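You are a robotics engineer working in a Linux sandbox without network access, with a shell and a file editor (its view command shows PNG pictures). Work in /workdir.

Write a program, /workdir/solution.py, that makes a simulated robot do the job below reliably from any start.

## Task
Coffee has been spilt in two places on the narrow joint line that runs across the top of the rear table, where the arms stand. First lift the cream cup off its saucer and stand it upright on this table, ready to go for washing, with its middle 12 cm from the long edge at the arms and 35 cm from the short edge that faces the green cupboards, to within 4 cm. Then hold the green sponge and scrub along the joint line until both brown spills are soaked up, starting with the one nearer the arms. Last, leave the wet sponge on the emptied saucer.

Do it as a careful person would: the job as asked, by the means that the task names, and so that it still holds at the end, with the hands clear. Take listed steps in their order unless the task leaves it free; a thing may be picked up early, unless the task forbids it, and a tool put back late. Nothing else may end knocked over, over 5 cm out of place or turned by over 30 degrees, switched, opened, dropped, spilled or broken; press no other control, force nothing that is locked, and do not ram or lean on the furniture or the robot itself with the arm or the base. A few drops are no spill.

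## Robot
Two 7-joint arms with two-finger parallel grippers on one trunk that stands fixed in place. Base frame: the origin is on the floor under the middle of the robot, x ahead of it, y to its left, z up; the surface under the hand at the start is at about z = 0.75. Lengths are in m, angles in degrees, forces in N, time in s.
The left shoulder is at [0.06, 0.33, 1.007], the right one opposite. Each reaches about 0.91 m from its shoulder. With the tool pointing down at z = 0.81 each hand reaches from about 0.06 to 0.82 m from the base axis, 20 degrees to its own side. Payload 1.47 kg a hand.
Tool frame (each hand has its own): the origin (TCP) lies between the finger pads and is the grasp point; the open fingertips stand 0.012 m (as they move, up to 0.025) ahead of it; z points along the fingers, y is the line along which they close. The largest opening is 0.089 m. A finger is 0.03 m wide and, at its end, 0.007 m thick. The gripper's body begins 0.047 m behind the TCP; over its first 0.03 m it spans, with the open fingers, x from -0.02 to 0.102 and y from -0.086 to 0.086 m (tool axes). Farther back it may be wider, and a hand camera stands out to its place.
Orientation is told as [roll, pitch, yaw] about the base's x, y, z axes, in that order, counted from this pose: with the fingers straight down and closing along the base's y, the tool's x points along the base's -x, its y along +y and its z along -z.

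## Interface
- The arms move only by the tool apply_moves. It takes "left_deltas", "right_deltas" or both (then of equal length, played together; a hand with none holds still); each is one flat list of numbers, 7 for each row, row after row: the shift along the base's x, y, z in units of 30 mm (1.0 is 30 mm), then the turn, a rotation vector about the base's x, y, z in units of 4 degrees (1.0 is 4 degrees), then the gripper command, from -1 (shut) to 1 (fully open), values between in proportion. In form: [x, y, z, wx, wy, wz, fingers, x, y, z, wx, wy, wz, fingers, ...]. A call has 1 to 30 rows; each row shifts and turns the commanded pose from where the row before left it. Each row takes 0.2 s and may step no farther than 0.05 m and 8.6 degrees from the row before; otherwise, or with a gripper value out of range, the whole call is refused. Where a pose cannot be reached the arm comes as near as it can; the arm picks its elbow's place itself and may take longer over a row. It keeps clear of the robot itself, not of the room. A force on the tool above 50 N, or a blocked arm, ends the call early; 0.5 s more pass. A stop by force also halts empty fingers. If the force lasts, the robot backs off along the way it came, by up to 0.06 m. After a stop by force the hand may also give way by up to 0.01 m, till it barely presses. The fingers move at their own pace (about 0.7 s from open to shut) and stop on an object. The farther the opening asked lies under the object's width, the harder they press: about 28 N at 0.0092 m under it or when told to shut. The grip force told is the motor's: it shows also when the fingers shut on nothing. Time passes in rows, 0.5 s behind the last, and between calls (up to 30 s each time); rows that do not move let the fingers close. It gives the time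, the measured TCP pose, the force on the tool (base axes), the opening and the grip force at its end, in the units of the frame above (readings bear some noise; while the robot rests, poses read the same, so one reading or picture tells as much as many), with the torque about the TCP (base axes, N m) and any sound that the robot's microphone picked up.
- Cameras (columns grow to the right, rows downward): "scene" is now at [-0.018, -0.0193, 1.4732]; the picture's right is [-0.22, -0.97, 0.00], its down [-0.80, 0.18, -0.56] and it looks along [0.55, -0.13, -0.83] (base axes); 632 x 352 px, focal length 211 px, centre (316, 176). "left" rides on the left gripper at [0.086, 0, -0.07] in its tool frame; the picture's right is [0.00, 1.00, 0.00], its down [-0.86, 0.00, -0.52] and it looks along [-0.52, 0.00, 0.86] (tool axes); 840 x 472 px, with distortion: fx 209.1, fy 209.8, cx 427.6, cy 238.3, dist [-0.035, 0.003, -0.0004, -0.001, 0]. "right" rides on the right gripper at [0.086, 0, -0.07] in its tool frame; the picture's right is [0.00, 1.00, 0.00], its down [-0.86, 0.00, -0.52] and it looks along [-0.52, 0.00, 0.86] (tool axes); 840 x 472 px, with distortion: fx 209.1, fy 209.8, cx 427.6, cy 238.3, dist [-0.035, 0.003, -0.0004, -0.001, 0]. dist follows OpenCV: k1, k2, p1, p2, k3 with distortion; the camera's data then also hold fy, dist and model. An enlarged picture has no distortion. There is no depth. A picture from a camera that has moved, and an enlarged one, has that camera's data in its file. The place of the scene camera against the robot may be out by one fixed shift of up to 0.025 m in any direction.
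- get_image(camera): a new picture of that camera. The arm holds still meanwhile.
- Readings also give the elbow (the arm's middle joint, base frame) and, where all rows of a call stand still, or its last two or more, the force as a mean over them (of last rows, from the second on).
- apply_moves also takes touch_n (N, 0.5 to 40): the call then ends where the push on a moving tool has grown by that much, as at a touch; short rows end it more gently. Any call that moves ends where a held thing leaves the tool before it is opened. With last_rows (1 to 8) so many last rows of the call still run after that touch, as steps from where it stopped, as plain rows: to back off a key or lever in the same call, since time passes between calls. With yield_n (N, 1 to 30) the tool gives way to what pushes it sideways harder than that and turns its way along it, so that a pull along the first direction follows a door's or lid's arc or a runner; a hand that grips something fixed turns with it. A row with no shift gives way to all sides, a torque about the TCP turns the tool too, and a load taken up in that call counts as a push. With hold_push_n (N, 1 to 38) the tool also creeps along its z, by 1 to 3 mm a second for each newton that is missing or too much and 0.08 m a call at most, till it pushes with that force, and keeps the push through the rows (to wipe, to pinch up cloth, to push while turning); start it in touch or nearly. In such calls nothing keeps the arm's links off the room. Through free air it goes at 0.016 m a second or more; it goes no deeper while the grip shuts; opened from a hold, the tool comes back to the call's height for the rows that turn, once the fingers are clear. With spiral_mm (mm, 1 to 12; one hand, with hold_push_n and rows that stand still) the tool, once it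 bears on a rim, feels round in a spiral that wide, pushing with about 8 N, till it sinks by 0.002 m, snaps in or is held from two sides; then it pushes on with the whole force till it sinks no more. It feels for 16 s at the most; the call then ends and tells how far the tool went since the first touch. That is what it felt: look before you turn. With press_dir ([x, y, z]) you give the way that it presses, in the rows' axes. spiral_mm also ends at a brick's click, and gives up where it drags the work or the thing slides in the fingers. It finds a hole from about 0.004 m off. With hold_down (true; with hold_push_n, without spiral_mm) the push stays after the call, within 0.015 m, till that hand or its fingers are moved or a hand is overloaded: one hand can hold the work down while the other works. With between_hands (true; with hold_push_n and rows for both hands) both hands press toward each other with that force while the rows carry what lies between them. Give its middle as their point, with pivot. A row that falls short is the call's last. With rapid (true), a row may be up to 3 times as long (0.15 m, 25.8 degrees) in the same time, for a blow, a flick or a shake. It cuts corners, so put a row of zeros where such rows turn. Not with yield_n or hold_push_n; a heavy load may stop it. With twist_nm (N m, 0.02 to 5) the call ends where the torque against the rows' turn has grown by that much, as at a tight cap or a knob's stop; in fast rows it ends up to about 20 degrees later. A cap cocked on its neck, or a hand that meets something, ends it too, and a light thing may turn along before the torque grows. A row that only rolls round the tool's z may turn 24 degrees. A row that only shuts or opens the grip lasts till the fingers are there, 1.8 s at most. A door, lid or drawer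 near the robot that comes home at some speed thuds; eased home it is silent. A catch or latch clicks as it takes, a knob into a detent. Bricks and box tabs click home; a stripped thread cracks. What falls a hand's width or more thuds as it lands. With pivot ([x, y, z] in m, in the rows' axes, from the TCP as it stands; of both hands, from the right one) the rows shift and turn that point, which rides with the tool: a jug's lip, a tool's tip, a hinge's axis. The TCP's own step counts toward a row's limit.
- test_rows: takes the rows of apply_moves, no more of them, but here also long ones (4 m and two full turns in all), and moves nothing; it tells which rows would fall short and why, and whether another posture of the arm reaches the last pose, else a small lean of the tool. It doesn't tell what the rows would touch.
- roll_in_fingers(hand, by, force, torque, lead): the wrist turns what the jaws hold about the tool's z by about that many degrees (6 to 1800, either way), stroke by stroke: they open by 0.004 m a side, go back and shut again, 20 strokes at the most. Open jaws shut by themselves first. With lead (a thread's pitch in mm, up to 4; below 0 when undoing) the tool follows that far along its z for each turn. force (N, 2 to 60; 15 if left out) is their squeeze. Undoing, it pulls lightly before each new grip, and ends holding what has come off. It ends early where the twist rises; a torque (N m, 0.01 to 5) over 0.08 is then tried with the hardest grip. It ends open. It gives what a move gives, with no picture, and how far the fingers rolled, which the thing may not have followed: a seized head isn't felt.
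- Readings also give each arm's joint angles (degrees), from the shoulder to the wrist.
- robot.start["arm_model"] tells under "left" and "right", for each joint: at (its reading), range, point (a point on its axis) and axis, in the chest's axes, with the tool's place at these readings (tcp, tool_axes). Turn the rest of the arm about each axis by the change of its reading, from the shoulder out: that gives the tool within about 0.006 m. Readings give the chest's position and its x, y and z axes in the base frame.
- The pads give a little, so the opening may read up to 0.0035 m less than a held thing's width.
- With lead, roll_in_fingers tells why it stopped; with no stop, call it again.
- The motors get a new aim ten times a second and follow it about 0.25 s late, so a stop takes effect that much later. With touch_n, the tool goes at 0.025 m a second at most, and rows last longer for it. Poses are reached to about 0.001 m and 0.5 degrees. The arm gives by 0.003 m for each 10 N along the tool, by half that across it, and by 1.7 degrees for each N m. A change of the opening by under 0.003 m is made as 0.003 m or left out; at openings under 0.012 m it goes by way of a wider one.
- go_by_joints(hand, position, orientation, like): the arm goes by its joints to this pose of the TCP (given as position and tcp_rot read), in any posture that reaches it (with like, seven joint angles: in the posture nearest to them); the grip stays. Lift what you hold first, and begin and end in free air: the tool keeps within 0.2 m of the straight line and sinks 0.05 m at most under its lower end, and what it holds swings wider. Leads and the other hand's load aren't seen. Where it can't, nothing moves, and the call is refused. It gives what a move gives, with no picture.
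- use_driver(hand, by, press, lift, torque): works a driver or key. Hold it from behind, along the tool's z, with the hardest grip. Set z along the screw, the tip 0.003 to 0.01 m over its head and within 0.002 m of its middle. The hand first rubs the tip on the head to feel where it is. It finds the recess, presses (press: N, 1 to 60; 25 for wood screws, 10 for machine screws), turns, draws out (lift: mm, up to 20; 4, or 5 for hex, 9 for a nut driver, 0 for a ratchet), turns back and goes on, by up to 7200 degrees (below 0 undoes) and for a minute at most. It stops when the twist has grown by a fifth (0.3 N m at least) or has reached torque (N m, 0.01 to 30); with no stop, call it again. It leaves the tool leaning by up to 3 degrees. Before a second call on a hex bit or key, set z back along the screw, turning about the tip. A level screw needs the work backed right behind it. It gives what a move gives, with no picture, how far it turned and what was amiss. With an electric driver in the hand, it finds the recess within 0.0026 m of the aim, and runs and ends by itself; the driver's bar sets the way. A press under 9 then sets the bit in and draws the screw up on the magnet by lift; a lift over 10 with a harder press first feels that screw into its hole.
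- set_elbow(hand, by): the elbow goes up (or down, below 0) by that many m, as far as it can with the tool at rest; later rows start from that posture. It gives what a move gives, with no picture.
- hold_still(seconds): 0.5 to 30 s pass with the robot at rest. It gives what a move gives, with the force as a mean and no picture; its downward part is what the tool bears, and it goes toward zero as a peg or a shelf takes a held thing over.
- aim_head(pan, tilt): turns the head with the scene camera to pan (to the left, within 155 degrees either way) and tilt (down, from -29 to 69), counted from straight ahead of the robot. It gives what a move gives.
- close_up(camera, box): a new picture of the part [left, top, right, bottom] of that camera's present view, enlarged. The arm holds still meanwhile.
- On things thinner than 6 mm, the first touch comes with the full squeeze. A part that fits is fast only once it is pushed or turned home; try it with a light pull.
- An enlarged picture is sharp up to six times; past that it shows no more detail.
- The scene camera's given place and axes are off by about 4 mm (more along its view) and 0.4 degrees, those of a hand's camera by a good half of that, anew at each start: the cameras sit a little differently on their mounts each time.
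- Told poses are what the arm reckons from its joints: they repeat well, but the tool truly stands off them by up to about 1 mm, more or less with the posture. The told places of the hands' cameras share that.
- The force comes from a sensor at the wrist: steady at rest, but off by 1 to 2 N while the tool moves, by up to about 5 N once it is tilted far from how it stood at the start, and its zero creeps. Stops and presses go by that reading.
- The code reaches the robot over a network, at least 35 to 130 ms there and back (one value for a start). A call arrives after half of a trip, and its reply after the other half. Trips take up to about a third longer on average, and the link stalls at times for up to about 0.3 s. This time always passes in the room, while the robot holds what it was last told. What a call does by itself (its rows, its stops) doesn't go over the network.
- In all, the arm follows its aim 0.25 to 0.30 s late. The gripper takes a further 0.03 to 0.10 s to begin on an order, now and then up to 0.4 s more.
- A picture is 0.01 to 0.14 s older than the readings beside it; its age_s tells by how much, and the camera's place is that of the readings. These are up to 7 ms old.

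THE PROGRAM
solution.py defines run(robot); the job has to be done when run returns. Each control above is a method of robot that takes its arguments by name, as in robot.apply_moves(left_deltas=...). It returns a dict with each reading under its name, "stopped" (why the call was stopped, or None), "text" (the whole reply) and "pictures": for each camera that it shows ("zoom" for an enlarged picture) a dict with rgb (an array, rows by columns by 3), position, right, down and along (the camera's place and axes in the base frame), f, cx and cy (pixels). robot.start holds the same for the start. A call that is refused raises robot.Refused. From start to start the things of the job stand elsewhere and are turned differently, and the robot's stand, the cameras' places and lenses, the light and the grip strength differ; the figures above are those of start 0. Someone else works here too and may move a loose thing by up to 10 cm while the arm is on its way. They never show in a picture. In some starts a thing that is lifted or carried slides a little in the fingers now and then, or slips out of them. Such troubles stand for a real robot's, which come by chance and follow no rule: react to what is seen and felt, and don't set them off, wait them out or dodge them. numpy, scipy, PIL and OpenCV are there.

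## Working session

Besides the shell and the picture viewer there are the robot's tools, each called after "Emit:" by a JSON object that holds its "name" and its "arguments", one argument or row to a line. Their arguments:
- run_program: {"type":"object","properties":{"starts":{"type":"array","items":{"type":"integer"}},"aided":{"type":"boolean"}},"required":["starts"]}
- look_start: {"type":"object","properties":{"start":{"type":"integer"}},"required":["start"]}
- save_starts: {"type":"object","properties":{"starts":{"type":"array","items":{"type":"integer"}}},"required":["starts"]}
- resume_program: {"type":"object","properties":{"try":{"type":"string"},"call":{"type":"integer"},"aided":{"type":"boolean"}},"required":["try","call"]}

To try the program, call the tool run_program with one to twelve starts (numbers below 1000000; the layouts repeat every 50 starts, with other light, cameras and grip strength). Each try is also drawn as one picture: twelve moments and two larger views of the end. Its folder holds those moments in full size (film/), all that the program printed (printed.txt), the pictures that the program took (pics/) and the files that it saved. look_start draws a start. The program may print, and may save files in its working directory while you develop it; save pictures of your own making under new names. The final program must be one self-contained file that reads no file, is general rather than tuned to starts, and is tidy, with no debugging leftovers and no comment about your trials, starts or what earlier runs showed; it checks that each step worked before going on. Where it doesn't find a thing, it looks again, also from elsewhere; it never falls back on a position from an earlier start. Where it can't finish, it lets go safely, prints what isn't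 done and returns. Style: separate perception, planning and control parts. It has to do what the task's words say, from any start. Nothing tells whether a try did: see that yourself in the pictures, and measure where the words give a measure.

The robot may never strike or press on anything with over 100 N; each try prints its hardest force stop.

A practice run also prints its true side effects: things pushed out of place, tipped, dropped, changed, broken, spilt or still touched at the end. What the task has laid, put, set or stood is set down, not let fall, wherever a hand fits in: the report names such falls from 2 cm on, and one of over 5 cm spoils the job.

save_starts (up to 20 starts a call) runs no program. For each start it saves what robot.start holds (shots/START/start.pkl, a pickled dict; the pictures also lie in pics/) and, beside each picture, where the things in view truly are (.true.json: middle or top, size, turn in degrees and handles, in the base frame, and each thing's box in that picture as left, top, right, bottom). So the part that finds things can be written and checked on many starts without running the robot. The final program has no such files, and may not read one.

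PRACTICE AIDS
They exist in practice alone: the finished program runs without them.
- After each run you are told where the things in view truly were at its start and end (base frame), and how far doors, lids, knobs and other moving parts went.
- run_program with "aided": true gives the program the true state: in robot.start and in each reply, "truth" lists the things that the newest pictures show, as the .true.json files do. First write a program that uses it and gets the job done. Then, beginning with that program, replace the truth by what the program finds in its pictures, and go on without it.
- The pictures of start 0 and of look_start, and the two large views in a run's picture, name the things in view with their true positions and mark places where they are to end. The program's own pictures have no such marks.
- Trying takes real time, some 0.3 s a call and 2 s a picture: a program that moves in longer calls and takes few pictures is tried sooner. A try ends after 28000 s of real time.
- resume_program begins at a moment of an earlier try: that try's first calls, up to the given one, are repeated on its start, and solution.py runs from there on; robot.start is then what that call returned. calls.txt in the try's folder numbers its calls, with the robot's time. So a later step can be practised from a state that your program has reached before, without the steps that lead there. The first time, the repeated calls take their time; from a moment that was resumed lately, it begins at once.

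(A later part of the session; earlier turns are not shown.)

```bash
cd /workdir && cat src/2_perception.py
```

```text
# ======================================================================================
# Perception
# ======================================================================================

@dataclass
class Table:
    """The table top, from its corner at the arms' right."""
    corner: np.ndarray
    angle: float

    @property
    def ahead(self):
        return direction(self.angle)

    @property
    def left(self):
        return direction(self.angle + 90)

    def point(self, ahead, left):
        return self.corner + ahead * self.ahead + left * self.left

    def local(self, xy):
        return (xy - self.corner) @ np.array([self.ahead, self.left]).T

    def holds(self, xy, margin=0.01):
        local = self.local(xy)
        return np.all((local > margin) & (local < np.subtract(TABLE_SIZE, margin)), axis=-1)


@dataclass
class Cup:
    centre: np.ndarray
    handle: float


@dataclass
class Sponge:
    centre: np.ndarray
    angle: float
    whole: bool

    def distance_to(self, xy):
        local = np.array([direction(self.angle), direction(self.angle + 90)]) @ (xy - self.centre)
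        return float(np.linalg.norm(np.maximum(np.abs(local) - (SPONGE_LENGTH / 2, SPONGE_WIDTH / 2), 0)))


class View:
    """A picture from a hand camera, with its colours told as log ratios to the bare wood."""

    def __init__(self, picture, holding=False):
        self.rgb = np.asarray(picture["rgb"], np.float32)
        self.position = np.array(picture["position"], float)
        self.axes = np.array([picture[name] for name in ("right", "down", "along")], float)
        self.focal = np.array([picture["f"], picture.get("fy", picture["f"])])
        self.centre = np.array([picture["cx"], picture["cy"]])
        self.distortion = picture.get("dist", np.zeros(5))
        self.holding = holding
        self.colour = np.log(self.rgb + 10)
        self.colour -= self._wood_colour()

    def _wood_colour(self):
        colour, seen = self.sample(at_height(square_grid(self.position[:2], 0.25, 0.005), TABLE_Z))
        colour = colour[seen]
        bright = colour[:, 0] >= np.percentile(colour[:, 0], 40)
        return np.median(colour[bright], axis=0)

    def pixels(self, points):
        """Where points lie in the picture, and which of them the hand itself does not hide."""
        local = (points - self.position) @ self.axes.T
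        depth = np.maximum(local[..., 2], 1e-3)
        u, v = local[..., 0] / depth, local[..., 1] / depth
        r2 = np.minimum(u * u + v * v, 9.0)
        k1, k2, p1, p2, k3 = self.distortion
        gain = 1 + r2 * (k1 + r2 * (k2 + r2 * k3))
        bent = np.stack([u * gain + 2 * p1 * u * v + p2 * (r2 + 2 * u * u),
                         v * gain + 2 * p2 * u * v + p1 * (r2 + 2 * v * v)], axis=-1)
        pixels = bent * self.focal + self.centre
        inside = np.all((pixels > 1) & (pixels < np.subtract(self.rgb.shape[1::-1], 2)), axis=-1)
        side = np.abs(u)
        if self.holding:
            hand = (v > -0.2) & (side < 0.36 + 1.2 * np.maximum(v - 0.2, 0))
        else:
            hand = (v > 0.13) & (side < 0.40 + 1.2 * v) & ((side > 0.31) | (v > 0.62))
        return pixels.astype(np.float32), inside & (r2 < 6.0) & ~hand

    def sample(self, points):
        """The colours seen at a two-dimensional array of points, and which of them are in view."""
        pixels, seen = self.pixels(points)
        colour = cv2.remap(self.colour, pixels[..., 0], pixels[..., 1], cv2.INTER_LINEAR,
                           borderMode=cv2.BORDER_REPLICATE)
        return colour, seen

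    def mask(self, test, grid, *heights):
        """The cells of a grid that pass a colour test at all the given heights above the table."""
        result = np.ones(grid.shape[:2], bool)
        for height in heights:
            colour, seen = self.sample(at_height(grid, TABLE_Z + height))
            result &= seen & test(cv2.GaussianBlur(colour, (0, 0), 0.8))
        return result


def square_grid(centre, half, step):
    ticks = np.arange(-half, half + step / 2, step)
    return np.asarray(centre) + np.stack(np.meshgrid(ticks, ticks, indexing="ij"), axis=-1)


def table_grid(table, step):
    ahead, left = np.meshgrid(*(np.arange(0.005, size, step) for size in TABLE_SIZE), indexing="ij")
    return table.point(ahead[..., None], left[..., None])


def is_wood(colour):
    red, green, blue = np.moveaxis(colour, -1, 0)
    return (np.abs(red - green) < 0.17) & (np.abs(blue - green) < 0.28) & (green > -0.55)


def is_coffee(colour):
    red, green, blue = np.moveaxis(colour, -1, 0)
    return (red - green > 0.14) & (red - blue > 0.25) & (green < -0.35)


def is_sponge(colour):
    red, green, blue = np.moveaxis(colour, -1, 0)
    return (green - red > 0.45) & (blue - green < 0.38)


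def is_china(colour):
    red, green, blue = np.moveaxis(colour, -1, 0)
    return (blue - red > 0.2) & (green - red < 0.45) & (green > -1.0)


def is_clutter(colour):
    return is_sponge(colour) | ((colour[..., 0] < -0.85) & ~is_coffee(colour))


def blobs(mask, grid, least_area):
    """The connected patches of a mask as arrays of points, the largest first."""
    cell = distance(grid[0, 0], grid[0, 1]) ** 2
    labels, count = ndimage.label(ndimage.binary_fill_holes(ndimage.binary_opening(mask)))
    areas = np.bincount(labels.ravel(), minlength=count + 1)[1:] * cell
    return [grid[labels == index + 1] for index in np.argsort(-areas) if areas[index] >= least_area]


def find_table(view):
    """Fit a right angle to the table's edge at the arms and to its edge on their right."""
    step = 0.002
    grid = square_grid(view.position[:2], 0.55, step)
    colour, seen = view.sample(at_height(grid, TABLE_Z))
    colour = cv2.GaussianBlur(colour, (0, 0), 1.0)
    wood, seen = is_wood(colour), ndimage.binary_erosion(seen, iterations=5)
    edges = []
    for axis in (0, 1):
        rise = np.roll(colour[..., 1], -2, axis) - np.roll(colour[..., 1], 2, axis)
        crest = (rise > 0.2) & (rise >= np.roll(rise, 1, axis)) & (rise > np.roll(rise, -1, axis))
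        edges.append(grid[crest & seen & np.roll(wood, -5, axis) & ~np.roll(wood, 6, axis)])
    if min(map(len, edges)) == 0:
        return None

    def best_line(points, normal):
        offsets = np.sort(points @ direction(normal))
        votes = np.searchsorted(offsets, offsets + 0.005) - np.arange(len(offsets))
        first = np.argmax(votes)
        return votes[first] * step, offsets[first:first + votes[first]].mean()

    fits = {angle: (best_line(edges[0], angle), best_line(edges[1], angle + 90))
            for angle in np.arange(-20, 20.1, 0.25)}
    angle = max(fits, key=lambda a: fits[a][0][0] + fits[a][1][0])
    (near_length, near), (right_length, right) = fits[angle]
    if min(near_length, right_length) < 0.2:
        return None
    return Table(near * direction(angle) + right * direction(angle + 90), float(angle))


def find_joint(views, table):
    """How far from the right-hand edge the thin dark line runs across the table."""
    step = 0.002
    grid = table_grid(table, step)
    strength = np.zeros(grid.shape[1])
    for view in views:
        colour, seen = view.sample(at_height(grid, TABLE_Z))
        light = ndimage.uniform_filter1d(colour[..., 1], 15, axis=0)
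        flanks = np.minimum(np.roll(light, 4, axis=1), np.roll(light, -4, axis=1))
        usable = ndimage.binary_erosion(seen & is_wood(colour), np.ones((1, 11)))
        groove = np.clip(ndimage.maximum_filter1d(flanks - light, 3, axis=1), 0, 0.05) * usable
        strength = np.maximum(strength, groove.sum(axis=0) / np.maximum(usable.sum(axis=0), 0.3 / step))
    column = np.argmax(strength)
    return table.local(grid[0, column])[1] if strength[column] > 0.02 else None


def find_coffee(views, table, joint, least_area):
    """The brown patches on the joint line, as arrays of points, the largest first."""
    grid = table_grid(table, 0.0015)
    grid = grid[:, np.abs(table.local(grid[0])[:, 1] - joint) < 0.10]
    coffee = np.any([view.mask(is_coffee, grid, 0.0) for view in views], axis=0)
    return blobs(ndimage.binary_closing(coffee), grid, least_area)


def find_spills(views, table):
    """The joint line's place and the two spills on it, the one nearer the arms first."""
    joint = find_joint(views, table)
    spills = [] if joint is None else find_coffee(views, table, joint, 4e-4)[:2]
    if len(spills) < 2:
        return None
    return joint, sorted(spills, key=lambda spill: table.local(spill.mean(axis=0))[0])


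def find_sponge(view, table, rise=0.0):
    """The sponge's footprint: what looks green at the height of its foot and of its top."""
    grid = table_grid(table, 0.0015)
    found = blobs(view.mask(is_sponge, grid, rise + 0.003, rise + SPONGE_HEIGHT - 0.001), grid, 12e-4)
    if not found:
        return None
    centre, (length, width), angle = cv2.minAreaRect(found[0].astype(np.float32))
    if width > length:
        length, width, angle = width, length, angle + 90
    whole = abs(length - SPONGE_LENGTH) < 0.015 and abs(width - SPONGE_WIDTH) < 0.012
    return Sponge(np.array(centre), angle, whole)


def find_clutter(view, table):
    """Points of the table on which something dark or green stands."""
    grid = table_grid(table, 0.005)
    return grid[ndimage.binary_opening(view.mask(is_clutter, grid, 0.005, 0.02))]


def edge_field(colour, blur):
    """Edges as complex numbers: the strength (0 to 1) and twice the angle of the gradient."""
    smooth = cv2.GaussianBlur(colour, (0, 0), blur)
    slope = np.gradient(smooth, axis=0) + 1j * np.gradient(smooth, axis=1)
    field = (slope ** 2).sum(axis=-1)
    return field / (np.abs(field) + (0.03 / blur) ** 2)


def find_ring(view, radius, z, around, reach):
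    """The best level circle of that size with china inside it: its centre and a score up to 1."""
    step = 0.001 if reach < 0.2 else 0.002
    grid = square_grid(around, reach + radius, step)
    colour, seen = view.sample(at_height(grid, z))
    field = edge_field(colour, 1.0) * seen
    offsets = square_grid((0, 0), np.ceil(radius / step + 3) * step, step) @ np.array([1, 1j])
    ring = np.exp(-0.5 * ((np.abs(offsets) - radius) / 0.0012) ** 2)
    band = (np.abs(offsets) < radius) & (np.abs(offsets) > 0.6 * radius)

    def spread(image, kernel):
        return cv2.filter2D(image.astype(np.float32), -1, kernel.astype(np.float32),
                            borderType=cv2.BORDER_CONSTANT)

    radial = ring * np.exp(2j * np.angle(offsets))
    score = spread(field.real, radial.real) + spread(field.imag, radial.imag)
    score /= np.maximum(spread(seen, ring), 0.5 * ring.sum())
    china = spread(is_china(colour) & seen, band) / np.maximum(spread(seen, band), 1.0)
    score *= np.minimum(china / 0.5, 1.0) * (np.linalg.norm(grid - around, axis=-1) <= reach)
    best = np.unravel_index(np.argmax(score), score.shape)
    return grid[best], float(score[best])


def find_cup(view, around, reach):
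    """The middle of the upright cup, by its rim."""
    centre, score = find_ring(view, CUP_RIM_RADIUS, CUP_RIM_Z, around, reach)
    return centre if score > 0.5 else None


def find_saucer(view, around, reach):
    centre, score = find_ring(view, SAUCER_RADIUS, TABLE_Z + SAUCER_HEIGHT, around, reach)
    return centre if score > 0.4 else None


def find_handle(view, centre):
    """The bearing at which two edges stand out from the cup side by side."""
    step = 0.0005
    grid = square_grid(centre, 0.075, step)
    colour, seen = view.sample(at_height(grid, CUP_RIM_Z - 0.008))
    field = edge_field(colour, 1.5) * seen
    angles = np.arange(360.0)[:, None]
    outward = direction(angles) * np.arange(0.049, 0.062, 0.001)[:, None]
    flanks = []
    for offset in (-0.0035, 0.0035):
        index = (centre + outward + offset * direction(angles + 90) - grid[0, 0]) / step
        edges = ndimage.map_coordinates(field, np.moveaxis(index, -1, 0), order=1)
        radial = -(edges * np.exp(-2j * np.radians(angles))).real.mean(axis=1)
        flanks.append(ndimage.maximum_filter1d(radial, 3, mode="wrap"))
    return float(np.argmax(np.minimum(*flanks)))


class FingerGauge:
    """Measures a camera's sideways mounting error: the open fingers must look symmetric."""

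    STEP = 0.0002

    def __init__(self):
        across, down = np.meshgrid(np.arange(-325, 326) * self.STEP, np.arange(-30, 60) * self.STEP)
        self.fingertip_plane = np.stack([np.full_like(across, FINGER_HALF_WIDTH), across, down], axis=-1)
        self.darkness = np.ones(across.shape)

    def add(self, view, tool_position, tool_axes):
        """The background changes from picture to picture; the fingers stay dark in all of them."""
        colour, _ = view.sample(tool_position + self.fingertip_plane @ tool_axes.T)
        self.darkness = np.minimum(self.darkness, np.clip((-0.6 - colour[..., 0]) / 0.4, 0, 1))

    def error(self):
        outline = np.gradient(ndimage.gaussian_filter(self.darkness, 2), axis=1)
        shifts = np.arange(-70, 71)
        match = [-(outline * np.roll(outline[:, ::-1], shift, axis=1)).sum() for shift in shifts]
        return shifts[np.argmax(match)] * self.STEP / 2 if max(match) > 0 else 0.0
```

```bash
cd /workdir && cat src/3_planning.py src/4_control.py
```

```text
# ======================================================================================
# Planning
# ======================================================================================

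FINGERS_DOWN = np.diag([-1.0, 1.0, -1.0])
LEANS = np.arange(0.0, 31.0, 2.0)

CUP_GRIP_DEPTH = 0.016  # of the TCP under the rim
CUP_SQUEEZE = CUP_WIDTH - 0.013
SPONGE_SQUEEZE = 0.040
SQUEEZED_FINGER_LENGTH = 0.021  # of the fingertips ahead of the TCP when they hold the sponge
LOW_CARRY, HIGH_CARRY = 0.036, 0.048  # of a carried thing's foot: over the saucer, over the clutter
STROKE_LENGTH, STROKES_PER_LANE, SCRUB_FORCE = 0.05, 5, 6.0


@dataclass(frozen=True)
class Pose:
    """A pose of the tool. At a yaw of 180 its camera is on the far side; the lean swings the
    fingers toward the camera's side, about the line along which they close."""
    xy: np.ndarray
    z: float
    yaw: float
    lean: float

    @property
    def position(self):
        return at_height(self.xy, self.z)

    @property
    def axes(self):
        return Rotation.from_euler("yz", [self.lean, self.yaw], degrees=True).as_matrix() @ FINGERS_DOWN

    def raised(self, by):
        return replace(self, z=self.z + by)


def lookouts(side):
    """Poses high over the table from which a hand's camera overlooks it."""
    sign = 1 if side == "left" else -1
    return [Pose(np.array([x, sign * y]), z, 180.0, lean)
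            for x, y, z, lean in ((0.32, 0.21, 1.10, 28), (0.46, 0.10, 1.08, 30), (0.30, 0.32, 1.10, 16))]


def parking(side):
    return Pose(np.array([0.36, 0.42 if side == "left" else -0.42]), 1.08, 180.0, 15.0)


def easy_yaw(side, xy):
    """The yaw with the camera turned away from the shoulder: the middle of the wrist's range."""
    return bearing(xy - SHOULDERS[side][:2]) + 180


def strain(side, poses):
    """How far the worst of these poses takes the wrist out of its comfortable range."""
    worst = 0.0
    for pose in poses:
        along = pose.axes[:, 2]
        to_wrist = pose.position - WRIST_BEHIND_TCP * along - SHOULDERS[side]
        axial = to_wrist @ along
        span = np.hypot(axial, distance(to_wrist, axial * along) - WRIST_OFFSET)
        worst = max(worst, WRIST_RANGE[0] - span, span - WRIST_RANGE[1])
    return worst


def least_lean(side, poses, leans=LEANS):
    """The first of the leans at which all the poses are within easy reach, or else the best."""
    return min(leans, key=lambda lean: strain(side, [replace(pose, lean=lean) for pose in poses]))


def plan_close_look(side, xy):
    """Put the camera as nearly straight over a thing as the arm allows."""
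    yaw = easy_yaw(side, xy)
    pose = Pose(xy - 0.04 * direction(yaw + 180), 0.875, yaw, 0.0)
    return replace(pose, lean=least_lean(side, [pose], LEANS[::-1]))


def plan_cup_grip(side, cup, place):
    """Straddle the rim, with the fingers well to either side of the handle."""
    easy = easy_yaw(side, cup.centre)
    options = []
    for camera_side, penalty in ((180, 0), (0, 60)):
        for swing in range(-40, 41, 10):
            yaw = easy + wrap(cup.handle + camera_side + swing - easy)
            grip = Pose(cup.centre, CUP_RIM_Z - CUP_GRIP_DEPTH, yaw, 0.0)
            poses = [grip, grip.raised(0.07), replace(grip, xy=place)]
            lean = least_lean(side, poses)
            twist = max(abs(yaw - easy), abs(yaw - easy_yaw(side, place)))
            cost = (penalty + abs(swing) + lean + 0.3 * twist + 5 * max(twist - 100, 0)
                    + 1e4 * strain(side, [replace(pose, lean=lean) for pose in poses]))
            options.append((cost, replace(grip, lean=lean)))
    return min(options, key=lambda option: option[0])[1]


def plan_carry(start, goal, clutter):
    """Waypoints and a height: low and round the clutter if the detour is short, else over it."""
    if len(clutter) == 0:
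        return [goal], LOW_CARRY
    tree = spatial.cKDTree(clutter)
    corners = square_grid((start + goal) / 2, 0.16, 0.02).reshape(-1, 2)
    detours = [distance(start, corner) + distance(corner, goal) - distance(start, goal) for corner in corners]
    for index in np.argsort(detours):
        way = np.vstack([np.linspace(start, corners[index], 30), np.linspace(corners[index], goal, 30)])
        if detours[index] < 0.10 and tree.query(way)[0].min() > 0.055:
            return [corners[index], goal], LOW_CARRY
    return [goal], HIGH_CARRY


def fingertip_depth(lean):
    """How far under the TCP the lowest corner of a finger lies while it holds the sponge."""
    return float(direction(lean) @ (SQUEEZED_FINGER_LENGTH, FINGER_HALF_WIDTH))


def plan_sponge_grip(side, sponge, rise, work):
    """Take the sponge across its width, leaning so that it lies flat at all the poses of its work."""
    easy = easy_yaw(side, sponge.centre)
    grip = Pose(sponge.centre, TABLE_Z + SPONGE_HEIGHT, easy + wrap(sponge.angle - easy, 180), 0.0)
    lean = least_lean(side, [grip, grip.raised(0.09), *work])
    return replace(grip, z=TABLE_Z + rise + 0.011 + fingertip_depth(lean), lean=lean)


def plan_scrub(table, spill):
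    """Strokes to and fro along the joint line: through the spill's middle, then down each flank.

    The sponge's front edge goes just past the spill, which keeps the hand off what stands behind.
    """
    local = table.local(spill)
    (near, right), (far, left) = local.min(axis=0), local.max(axis=0)
    front = max(far + 0.022 - SPONGE_LENGTH / 2, (near + far) / 2)
    middle, spread = (right + left) / 2, max((left - right) / 2 - 0.017, 0.008)
    return [[table.point(ahead, lane) for ahead in (front - STROKE_LENGTH, front) * STROKES_PER_LANE]
            for lane in (middle, middle + spread, middle - spread)]


# ======================================================================================
# Control
# ======================================================================================

ROW_TIME, ROWS_PER_CALL, SHIFT_UNIT, TURN_UNIT, TURN_PER_ROW = 0.2, 30, 0.03, 4.0, 8.0
FREE_SPEED, CARRY_SPEED, FEELING_SPEED = 0.2, 0.09, 0.025


class Hand:
    """One arm with its gripper and camera."""

    def __init__(self, robot, side, readings):
        self.robot, self.side, self.readings = robot, side, readings
        self.opening = FULL_OPENING
        self.load = None
        self.gauge = FingerGauge()

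    def reading(self, name):
        return np.array(self.readings[f"{self.side}_{name}"], float)

    @property
    def axes(self):
        return Rotation.from_euler("xyz", self.reading("tcp_rot"), degrees=True).as_matrix() @ FINGERS_DOWN

    @property
    def pose(self):
        """The measured pose, its yaw counted the way round that the last joint has turned."""
        position, axes = self.reading("position"), self.axes
        yaw = bearing(axes[:2, 1]) - 90
        lean = bearing((-axes[2, 2], -axes[:2, 2] @ direction(yaw)))
        twist = self.reading("joint angles")[6] * (1 if self.side == "left" else -1)
        expected = easy_yaw(self.side, position[:2]) + twist
        return Pose(position[:2], position[2], expected + wrap(yaw - expected), lean)

    def look(self):
        view = View(self.robot.get_image(camera=self.side)["pictures"][self.side], self.load is not None)
        if self.opening == FULL_OPENING:
            self.gauge.add(view, self.pose.position, self.axes)
        view.position -= self.gauge.error() * self.axes[:, 1]
        return view

    def _play(self, steps, **options):
        """Play rows of shifts and turns. Tells why they were stopped, if they were."""
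        fingers = 2 * self.opening / FULL_OPENING - 1
        rows = np.array([[*(shift / SHIFT_UNIT), *(turn / TURN_UNIT), fingers] for shift, turn in steps])
        for part in np.array_split(rows, int(np.ceil(len(rows) / ROWS_PER_CALL))):
            reply = self.robot.apply_moves(**{f"{self.side}_deltas": part.ravel().tolist()}, **options)
            self.readings.update(reply)
            if self.load and self.reading("finger_force") < 2.5:
                lost, self.load = self.load, None
                raise Setback(f"the {lost} slipped out of the fingers")
            if reply["stopped"]:
                return reply["stopped"]
        return None

    def _steps_to(self, target, speed):
        start = self.pose
        shift = target.position - start.position
        turn = np.hypot(target.yaw - start.yaw, target.lean - start.lean)
        count = int(max(np.linalg.norm(shift) / (speed * ROW_TIME), turn / TURN_PER_ROW)) + 1
        axes = [replace(target, yaw=yaw, lean=lean).axes for yaw, lean in
                np.linspace((start.yaw, start.lean), (target.yaw, target.lean), count + 1)[1:]]
        return [(shift / count, Rotation.from_matrix(after @ before.T).as_rotvec(degrees=True))
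                for before, after in zip([self.axes] + axes, axes)]

    def move(self, target, tolerance=0.005):
        """Go straight to a pose, and make sure that the tool got there."""
        for _ in range(3):
            stop = self._play(self._steps_to(target, CARRY_SPEED if self.load else FREE_SPEED))
            if stop:
                raise Setback(f"the {self.side} arm was {stop}")
            miss = distance(self.pose.position, target.position)
            turn = np.degrees(Rotation.from_matrix(self.axes @ target.axes.T).magnitude())
            if miss < tolerance and turn < 3:
                return
        if miss > 0.005 or turn >= 3:
            raise Setback(f"the {self.side} arm fell short of a pose")

    def rise_to(self, z):
        if self.pose.z < z:
            self.move(replace(self.pose, z=z))

    def feel_to(self, target, force):
        """Go slowly toward a pose. Tells whether something was touched on the way."""
        return bool(self._play(self._steps_to(target, FEELING_SPEED), touch_n=force))

    def lower_to_rest(self, expected):
        """Lower the load until it bears. Tells how much higher than expected it came to rest."""
        deepest = expected.raised(-0.012)
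        if not self.feel_to(deepest, 2.5):
            raise Setback(f"found nothing under the {self.load}")
        while self.pose.z > expected.z + 0.003:
            before = self.pose.z
            if not self.feel_to(deepest, 2.5) or self.pose.z > before - 0.002:
                break
        return self.pose.z - expected.z

    def _set_opening(self, width):
        self.opening = width
        self._play([(np.zeros(3), np.zeros(3))] * 3)

    def grip(self, thing, width):
        self._set_opening(width)
        if self.reading("finger_force") < 3:
            raise Setback(f"the fingers missed the {thing}")
        self.load = thing

    def release(self):
        self.load = None
        self._set_opening(FULL_OPENING)

    def wipe(self, waypoints, force):
        """Slide the load through the waypoints, pressing it down all the way."""
        steps, here = [], self.pose.xy
        for point in waypoints:
            count = int(distance(here, point) / (CARRY_SPEED * ROW_TIME)) + 1
            steps += [(at_height((point - here) / count, 0.0), np.zeros(3))] * count
            here = point
        stop = self._play(steps, hold_push_n=force, press_dir=[0, 0, -1])
        if stop:
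            raise Setback(f"the wipe was {stop}")

    def withdraw(self):
        """Set down what is held, and end with open fingers above the things on the table."""
        if self.load:
            with suppress(Setback):
                self.feel_to(replace(self.pose, z=TABLE_Z + 0.027), 3.0)
        if self.opening != FULL_OPENING:
            self.release()
        self.rise_to(0.88)

    def park(self):
        self.withdraw()
        self.move(parking(self.side))
```

```bash
cd /workdir && cat src/5_job.py src/dev.py
```

```text
# ======================================================================================
# The job
# ======================================================================================

ATTEMPTS = 6


class Job:
    def __init__(self, robot):
        readings = dict(robot.start)
        self.left, self.right = Hand(robot, "left", readings), Hand(robot, "right", readings)
        self.table = self.joint = self.spills = self.saucer = None
        self.sponge_pose = None  # the tool's pose when the held sponge lies flat on the table

    # ---------------------------------------------------------------- looking

    def search(self, hand, what, find):
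        """Look for a thing from one lookout after another."""
        for lookout in lookouts(hand.side):
            hand.move(lookout)
            found = find(hand.look())
            if found is not None:
                return found
        raise JobError(f"{what} is nowhere to be seen")

    @property
    def work_area(self):
        """The middle and the radius of the part of the table that the arms can reach."""
        return self.table.point(0.3, 0.5), 0.42

    def survey(self):
        views = []

        def with_spills(view):
            views.append(view)
            return find_spills(views, self.table)

        def with_table(view):
            views.append(view)
            return find_table(view)

        self.left.park()
        self.table = self.search(self.right, "the table's corner", with_table)
        self.saucer = self.search(self.right, "the saucer", lambda view: find_saucer(view, *self.work_area))
        self.right.park()
        self.joint, self.spills = self.search(self.left, "a spill on the joint line", with_spills)
        self.left.park()

    def attempt(self, hand, step):
        """Repeat a step after setbacks, until it tells that its result has been seen."""
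        for _ in range(ATTEMPTS):
            try:
                if step():
                    return
            except Setback as setback:
                print(f"Trying again: {setback}.")
                hand.withdraw()
        raise JobError("too many setbacks")

    # ---------------------------------------------------------------- the cup

    def stand_cup_aside(self):
        self.attempt(self.right, self.move_cup)
        self.right.park()

    def move_cup(self):
        hand, place = self.right, self.table.point(*CUP_PLACE)
        centre = self.search(hand, "the upright cup", lambda view: find_cup(view, *self.work_area))
        if distance(centre, place) < CUP_PLACE_TOLERANCE:
            return True
        overview = hand.look()
        sponge = find_sponge(overview, self.table)
        if sponge is not None and sponge.distance_to(place) < 0.068:
            hand.park()
            self.attempt(self.left, lambda: self.shift_sponge(place))
            return False
        grip = self.take_cup(centre, place)
        on_saucer = distance(grip.xy, self.saucer) < SAUCER_RADIUS + 0.05
        standing = replace(grip, xy=place, z=hand.pose.z - SAUCER_FLOOR * on_saucer)
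        waypoints, height = plan_carry(grip.xy, place, find_clutter(overview, self.table))
        for xy in [grip.xy, *waypoints]:
            hand.move(replace(standing, xy=xy).raised(height))
        if hand.lower_to_rest(standing) > 0.022:
            hand.move(standing.raised(HIGH_CARRY))
            hand.move(replace(standing, xy=grip.xy).raised(HIGH_CARRY))
            raise Setback("something lies at the cup's place")
        hand.withdraw()
        return False

    def measure_cup(self, around):
        view = self.right.look()
        centre = find_cup(view, around, 0.14)
        if centre is None:
            raise Setback("the cup is not where it was")
        return Cup(centre, find_handle(view, centre))

    def take_cup(self, centre, place):
        hand = self.right
        hand.move(plan_close_look(hand.side, centre))
        cup = self.measure_cup(centre)
        for _ in range(4):
            grip = plan_cup_grip(hand.side, cup, place)
            hand.move(grip.raised(0.065))
            before, cup = cup, self.measure_cup(cup.centre)
            if distance(cup.centre, before.centre) < 0.01 and abs(wrap(cup.handle - before.handle)) < 12:
                break
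        else:
            raise Setback("the cup's place and turn did not read the same twice")
        grip = replace(grip, xy=cup.centre)
        hand.move(grip.raised(0.042), tolerance=0.001)
        if hand.feel_to(grip, 2.5):
            raise Setback("a finger came down on the cup")
        hand.grip("cup", CUP_SQUEEZE)
        if abs(hand.reading("grip_width") - CUP_WIDTH) > 0.006:
            raise Setback("the fingers are not across the cup's rim")
        return grip

    # ---------------------------------------------------------------- the sponge

    @property
    def dry_spot(self):
        """The point of the joint line half way between the spills."""
        ahead = np.mean([self.table.local(spill.mean(axis=0))[0] for spill in self.spills])
        return self.table.point(ahead, self.joint)

    def sponge_work(self):
        """The poses at which the sponge has to lie flat."""
        z = TABLE_Z + SPONGE_HEIGHT
        strokes = [xy for spill in self.spills for lane in plan_scrub(self.table, spill) for xy in lane[:2]]
        return [Pose(self.saucer, z + HIGH_CARRY, easy_yaw("left", self.saucer), 0.0),
                *(Pose(xy, z, self.table.angle + 180, 0.0) for xy in strokes)]

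    def sponge_rise(self, xy):
        return SPONGE_SEAT if distance(xy, self.saucer) < SAUCER_RADIUS + 0.02 else 0.0

    def take_sponge(self):
        hand = self.left
        if hand.load:
            return
        sponge = self.search(hand, "the sponge", lambda view: find_sponge(view, self.table))
        for _ in range(4):
            rise = self.sponge_rise(sponge.centre)
            grip = plan_sponge_grip(hand.side, sponge, rise, self.sponge_work())
            hand.move(grip.raised(0.09))
            before, sponge = sponge, find_sponge(hand.look(), self.table, rise)
            if sponge is None:
                raise Setback("the sponge is not where it was")
            turned = abs(wrap(sponge.angle - before.angle, 180))
            if distance(sponge.centre, before.centre) < 0.012 and turned < 8:
                break
        else:
            raise Setback("the sponge's place and turn did not read the same twice")
        grip = replace(grip, xy=sponge.centre, yaw=grip.yaw + wrap(sponge.angle - grip.yaw, 180))
        hand.move(grip.raised(0.045))
        if hand.feel_to(grip, 3.5) and hand.pose.z > grip.z + 0.006:
            raise Setback("a finger came down on something beside the sponge")
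        hand.grip("sponge", SPONGE_SQUEEZE)
        self.sponge_pose = replace(grip, z=grip.z - rise + 0.005, yaw=self.table.angle + 180)

    def carry_sponge(self, pose):
        """Bring the sponge over the place where the tool would have this pose."""
        hand = self.left
        height = self.sponge_pose.z + LOW_CARRY + 0.005
        if hand.pose.z < height - 0.005:
            hand.rise_to(height)
        hand.move(replace(pose, z=height))

    def lay_sponge(self, pose):
        self.carry_sponge(pose)
        self.left.lower_to_rest(pose)
        self.left.withdraw()

    def shift_sponge(self, place):
        """Take the sponge out of the cup's way."""
        self.take_sponge()
        self.lay_sponge(replace(self.sponge_pose, xy=self.dry_spot))
        self.left.park()
        return True

    def scrub(self, spill):
        self.attempt(self.left, lambda: self.scrub_once(spill))

    def scrub_once(self, spill):
        """Come down at the near spill, wipe along the line to this one, scrub it and look."""
        hand, table = self.left, self.table
        self.take_sponge()
        start = replace(self.sponge_pose, xy=self.spills[0].mean(axis=0))
        self.carry_sponge(start)
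        if hand.lower_to_rest(start) > 0.009:
            self.lay_sponge(replace(start, xy=self.dry_spot))
            raise Setback("the sponge has slid down in the fingers")
        for lane in plan_scrub(table, spill):
            hand.wipe(lane, SCRUB_FORCE)
            if hand.pose.z - fingertip_depth(start.lean) < TABLE_Z + 0.002:
                self.lay_sponge(replace(start, xy=self.dry_spot))
                raise Setback("the sponge has slid up in the fingers")
        middle = spill.mean(axis=0)
        self.carry_sponge(replace(start, xy=middle - 0.03 * table.ahead - 0.12 * table.left))
        remains = find_coffee([hand.look()], table, self.joint, 0.3e-4)
        return not any(distance(patch.mean(axis=0), middle) < 0.07 for patch in remains)

    def leave_sponge(self):
        self.attempt(self.left, self.put_sponge_on_saucer)
        self.left.park()

    def put_sponge_on_saucer(self):
        hand = self.left
        self.take_sponge()
        for _ in range(3):
            pose = replace(self.sponge_pose, xy=self.saucer, yaw=easy_yaw(hand.side, self.saucer))
            pose = replace(pose, lean=least_lean(hand.side, [pose.raised(HIGH_CARRY)], LEANS[LEANS >= pose.lean]))
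            self.carry_sponge(pose)
            before, self.saucer = self.saucer, self.locate_saucer()
            if distance(before, self.saucer) < 0.015:
                break
        self.lay_sponge(replace(pose, xy=self.saucer).raised(SPONGE_SEAT))
        view = hand.look()
        sponge, saucer = find_sponge(view, self.table, SPONGE_SEAT), find_saucer(view, self.saucer, 0.05)
        self.saucer = self.saucer if saucer is None else saucer
        return sponge is not None and distance(sponge.centre, self.saucer) < 0.02

    def locate_saucer(self):
        saucer = find_saucer(self.left.look(), self.saucer, 0.13)
        if saucer is None:
            self.carry_sponge(replace(self.sponge_pose, xy=self.dry_spot))
            saucer = self.search(self.right, "the saucer", lambda view: find_saucer(view, *self.work_area))
            self.right.park()
        return saucer

    def stand_clear(self):
        for hand in (self.left, self.right):
            with suppress(Setback):
                hand.park()


def run(robot):
    job = Job(robot)
    steps = [
        ("finding the table, the saucer and the spills", job.survey),
        ("standing the cup at its place", job.stand_cup_aside),
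        ("soaking up the near spill", lambda: job.scrub(job.spills[0])),
        ("soaking up the far spill", lambda: job.scrub(job.spills[1])),
        ("leaving the sponge on the saucer", job.leave_sponge),
        ("making sure that the cup is still at its place", job.stand_cup_aside),
    ]
    for index, (_, step) in enumerate(steps):
        try:
            step()
        except (JobError, Setback, robot.Refused) as error:
            job.stand_clear()
            print(f"Stopped: {error}. Not done: {'; '.join(name for name, _ in steps[index:])}.")
            return
    print("Done: the cup is at its place, both spills are soaked up and the sponge is on the saucer.")


# ---- development hooks
import pickle as _pk, inspect as _ins
_run=run
def run(robot):
    log=[];out=open('full.txt','w')
    class Proxy:
        def __getattr__(s,n):
            a=getattr(robot,n)
            if n not in('apply_moves','get_image'): return a
            def f(**k):
                r=a(**k);who='/'.join(x.function for x in _ins.stack()[1:7][::-1] if x.function not in('<lambda>','_play','attempt','run','_run'))
                tr=[(t['name'][:6],t['centre'],t.get('tilt')) for t in r.get('truth') or [] if t['name'] in('coffee cup','saucer','sponge')]
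                if n=='get_image':
                    c=k['camera'];p=dict(r['pictures'][c]);p['truth']=r.get('truth');p['tag']=f'{len(log)}_{who}';p['side']=c
                    p['tcp']=np.array(last[c+'_position']);p['R']=Rotation.from_euler('xyz',last[c+'_tcp_rot'],degrees=True).as_matrix()@FINGERS_DOWN
                    p['holding']=last[c+'_grip_width']<0.086
                    p['jpg']=cv2.imencode('.png',p.pop('rgb'))[1];log.append(p);_pk.dump(log,open('log.pkl','wb'))
                    print('LOOK',c,p['tag'],tr,file=out,flush=True)
                else:
                    last.update(r);c='left' if 'left_deltas' in k else 'right'
                    print(f"t={r['time']:.1f}",c,who,r[c+'_position'],r[c+'_tcp_rot'],'F',r[c+'_wrist_force'],'w',r[c+'_grip_width'],r[c+'_finger_force'],'J',r[c+'_joint angles'],'E',r[c+'_elbow'],'STOP '+r['stopped'][:70] if r['stopped'] else '',file=out,flush=True)
                return r
            return f
    last=dict(robot.start)
    _run(Proxy())
    if 'FINAL_ZOOM' in globals():
        T=[t for p in log for t in p['truth'] or [] if t['name']=='rear table']
        robot.aim_head(pan=10,tilt=55)
        p=robot.get_image(camera='scene')['pictures']['scene']
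        J=_jobs[-1]
        if J.spills:
            for P in (J.spills[0].mean(0),J.dry_spot,J.spills[1].mean(0),J.saucer):
                d=at_height(P,0.75)-p['position'];z=d@p['along'];u=p['cx']+p['f']*(d@p['right'])/z;v=p['cy']+p['f']*(d@p['down'])/z;h=0.09*p['f']/z
                robot.close_up(camera='scene',box=[float(x) for x in(u-h,v-h,u+h,v+h)])
_jobs=[];_init=Job.__init__
def _i(s,r): _init(s,r);_jobs.append(s)
Job.__init__=_i
FINAL_ZOOM=1
```

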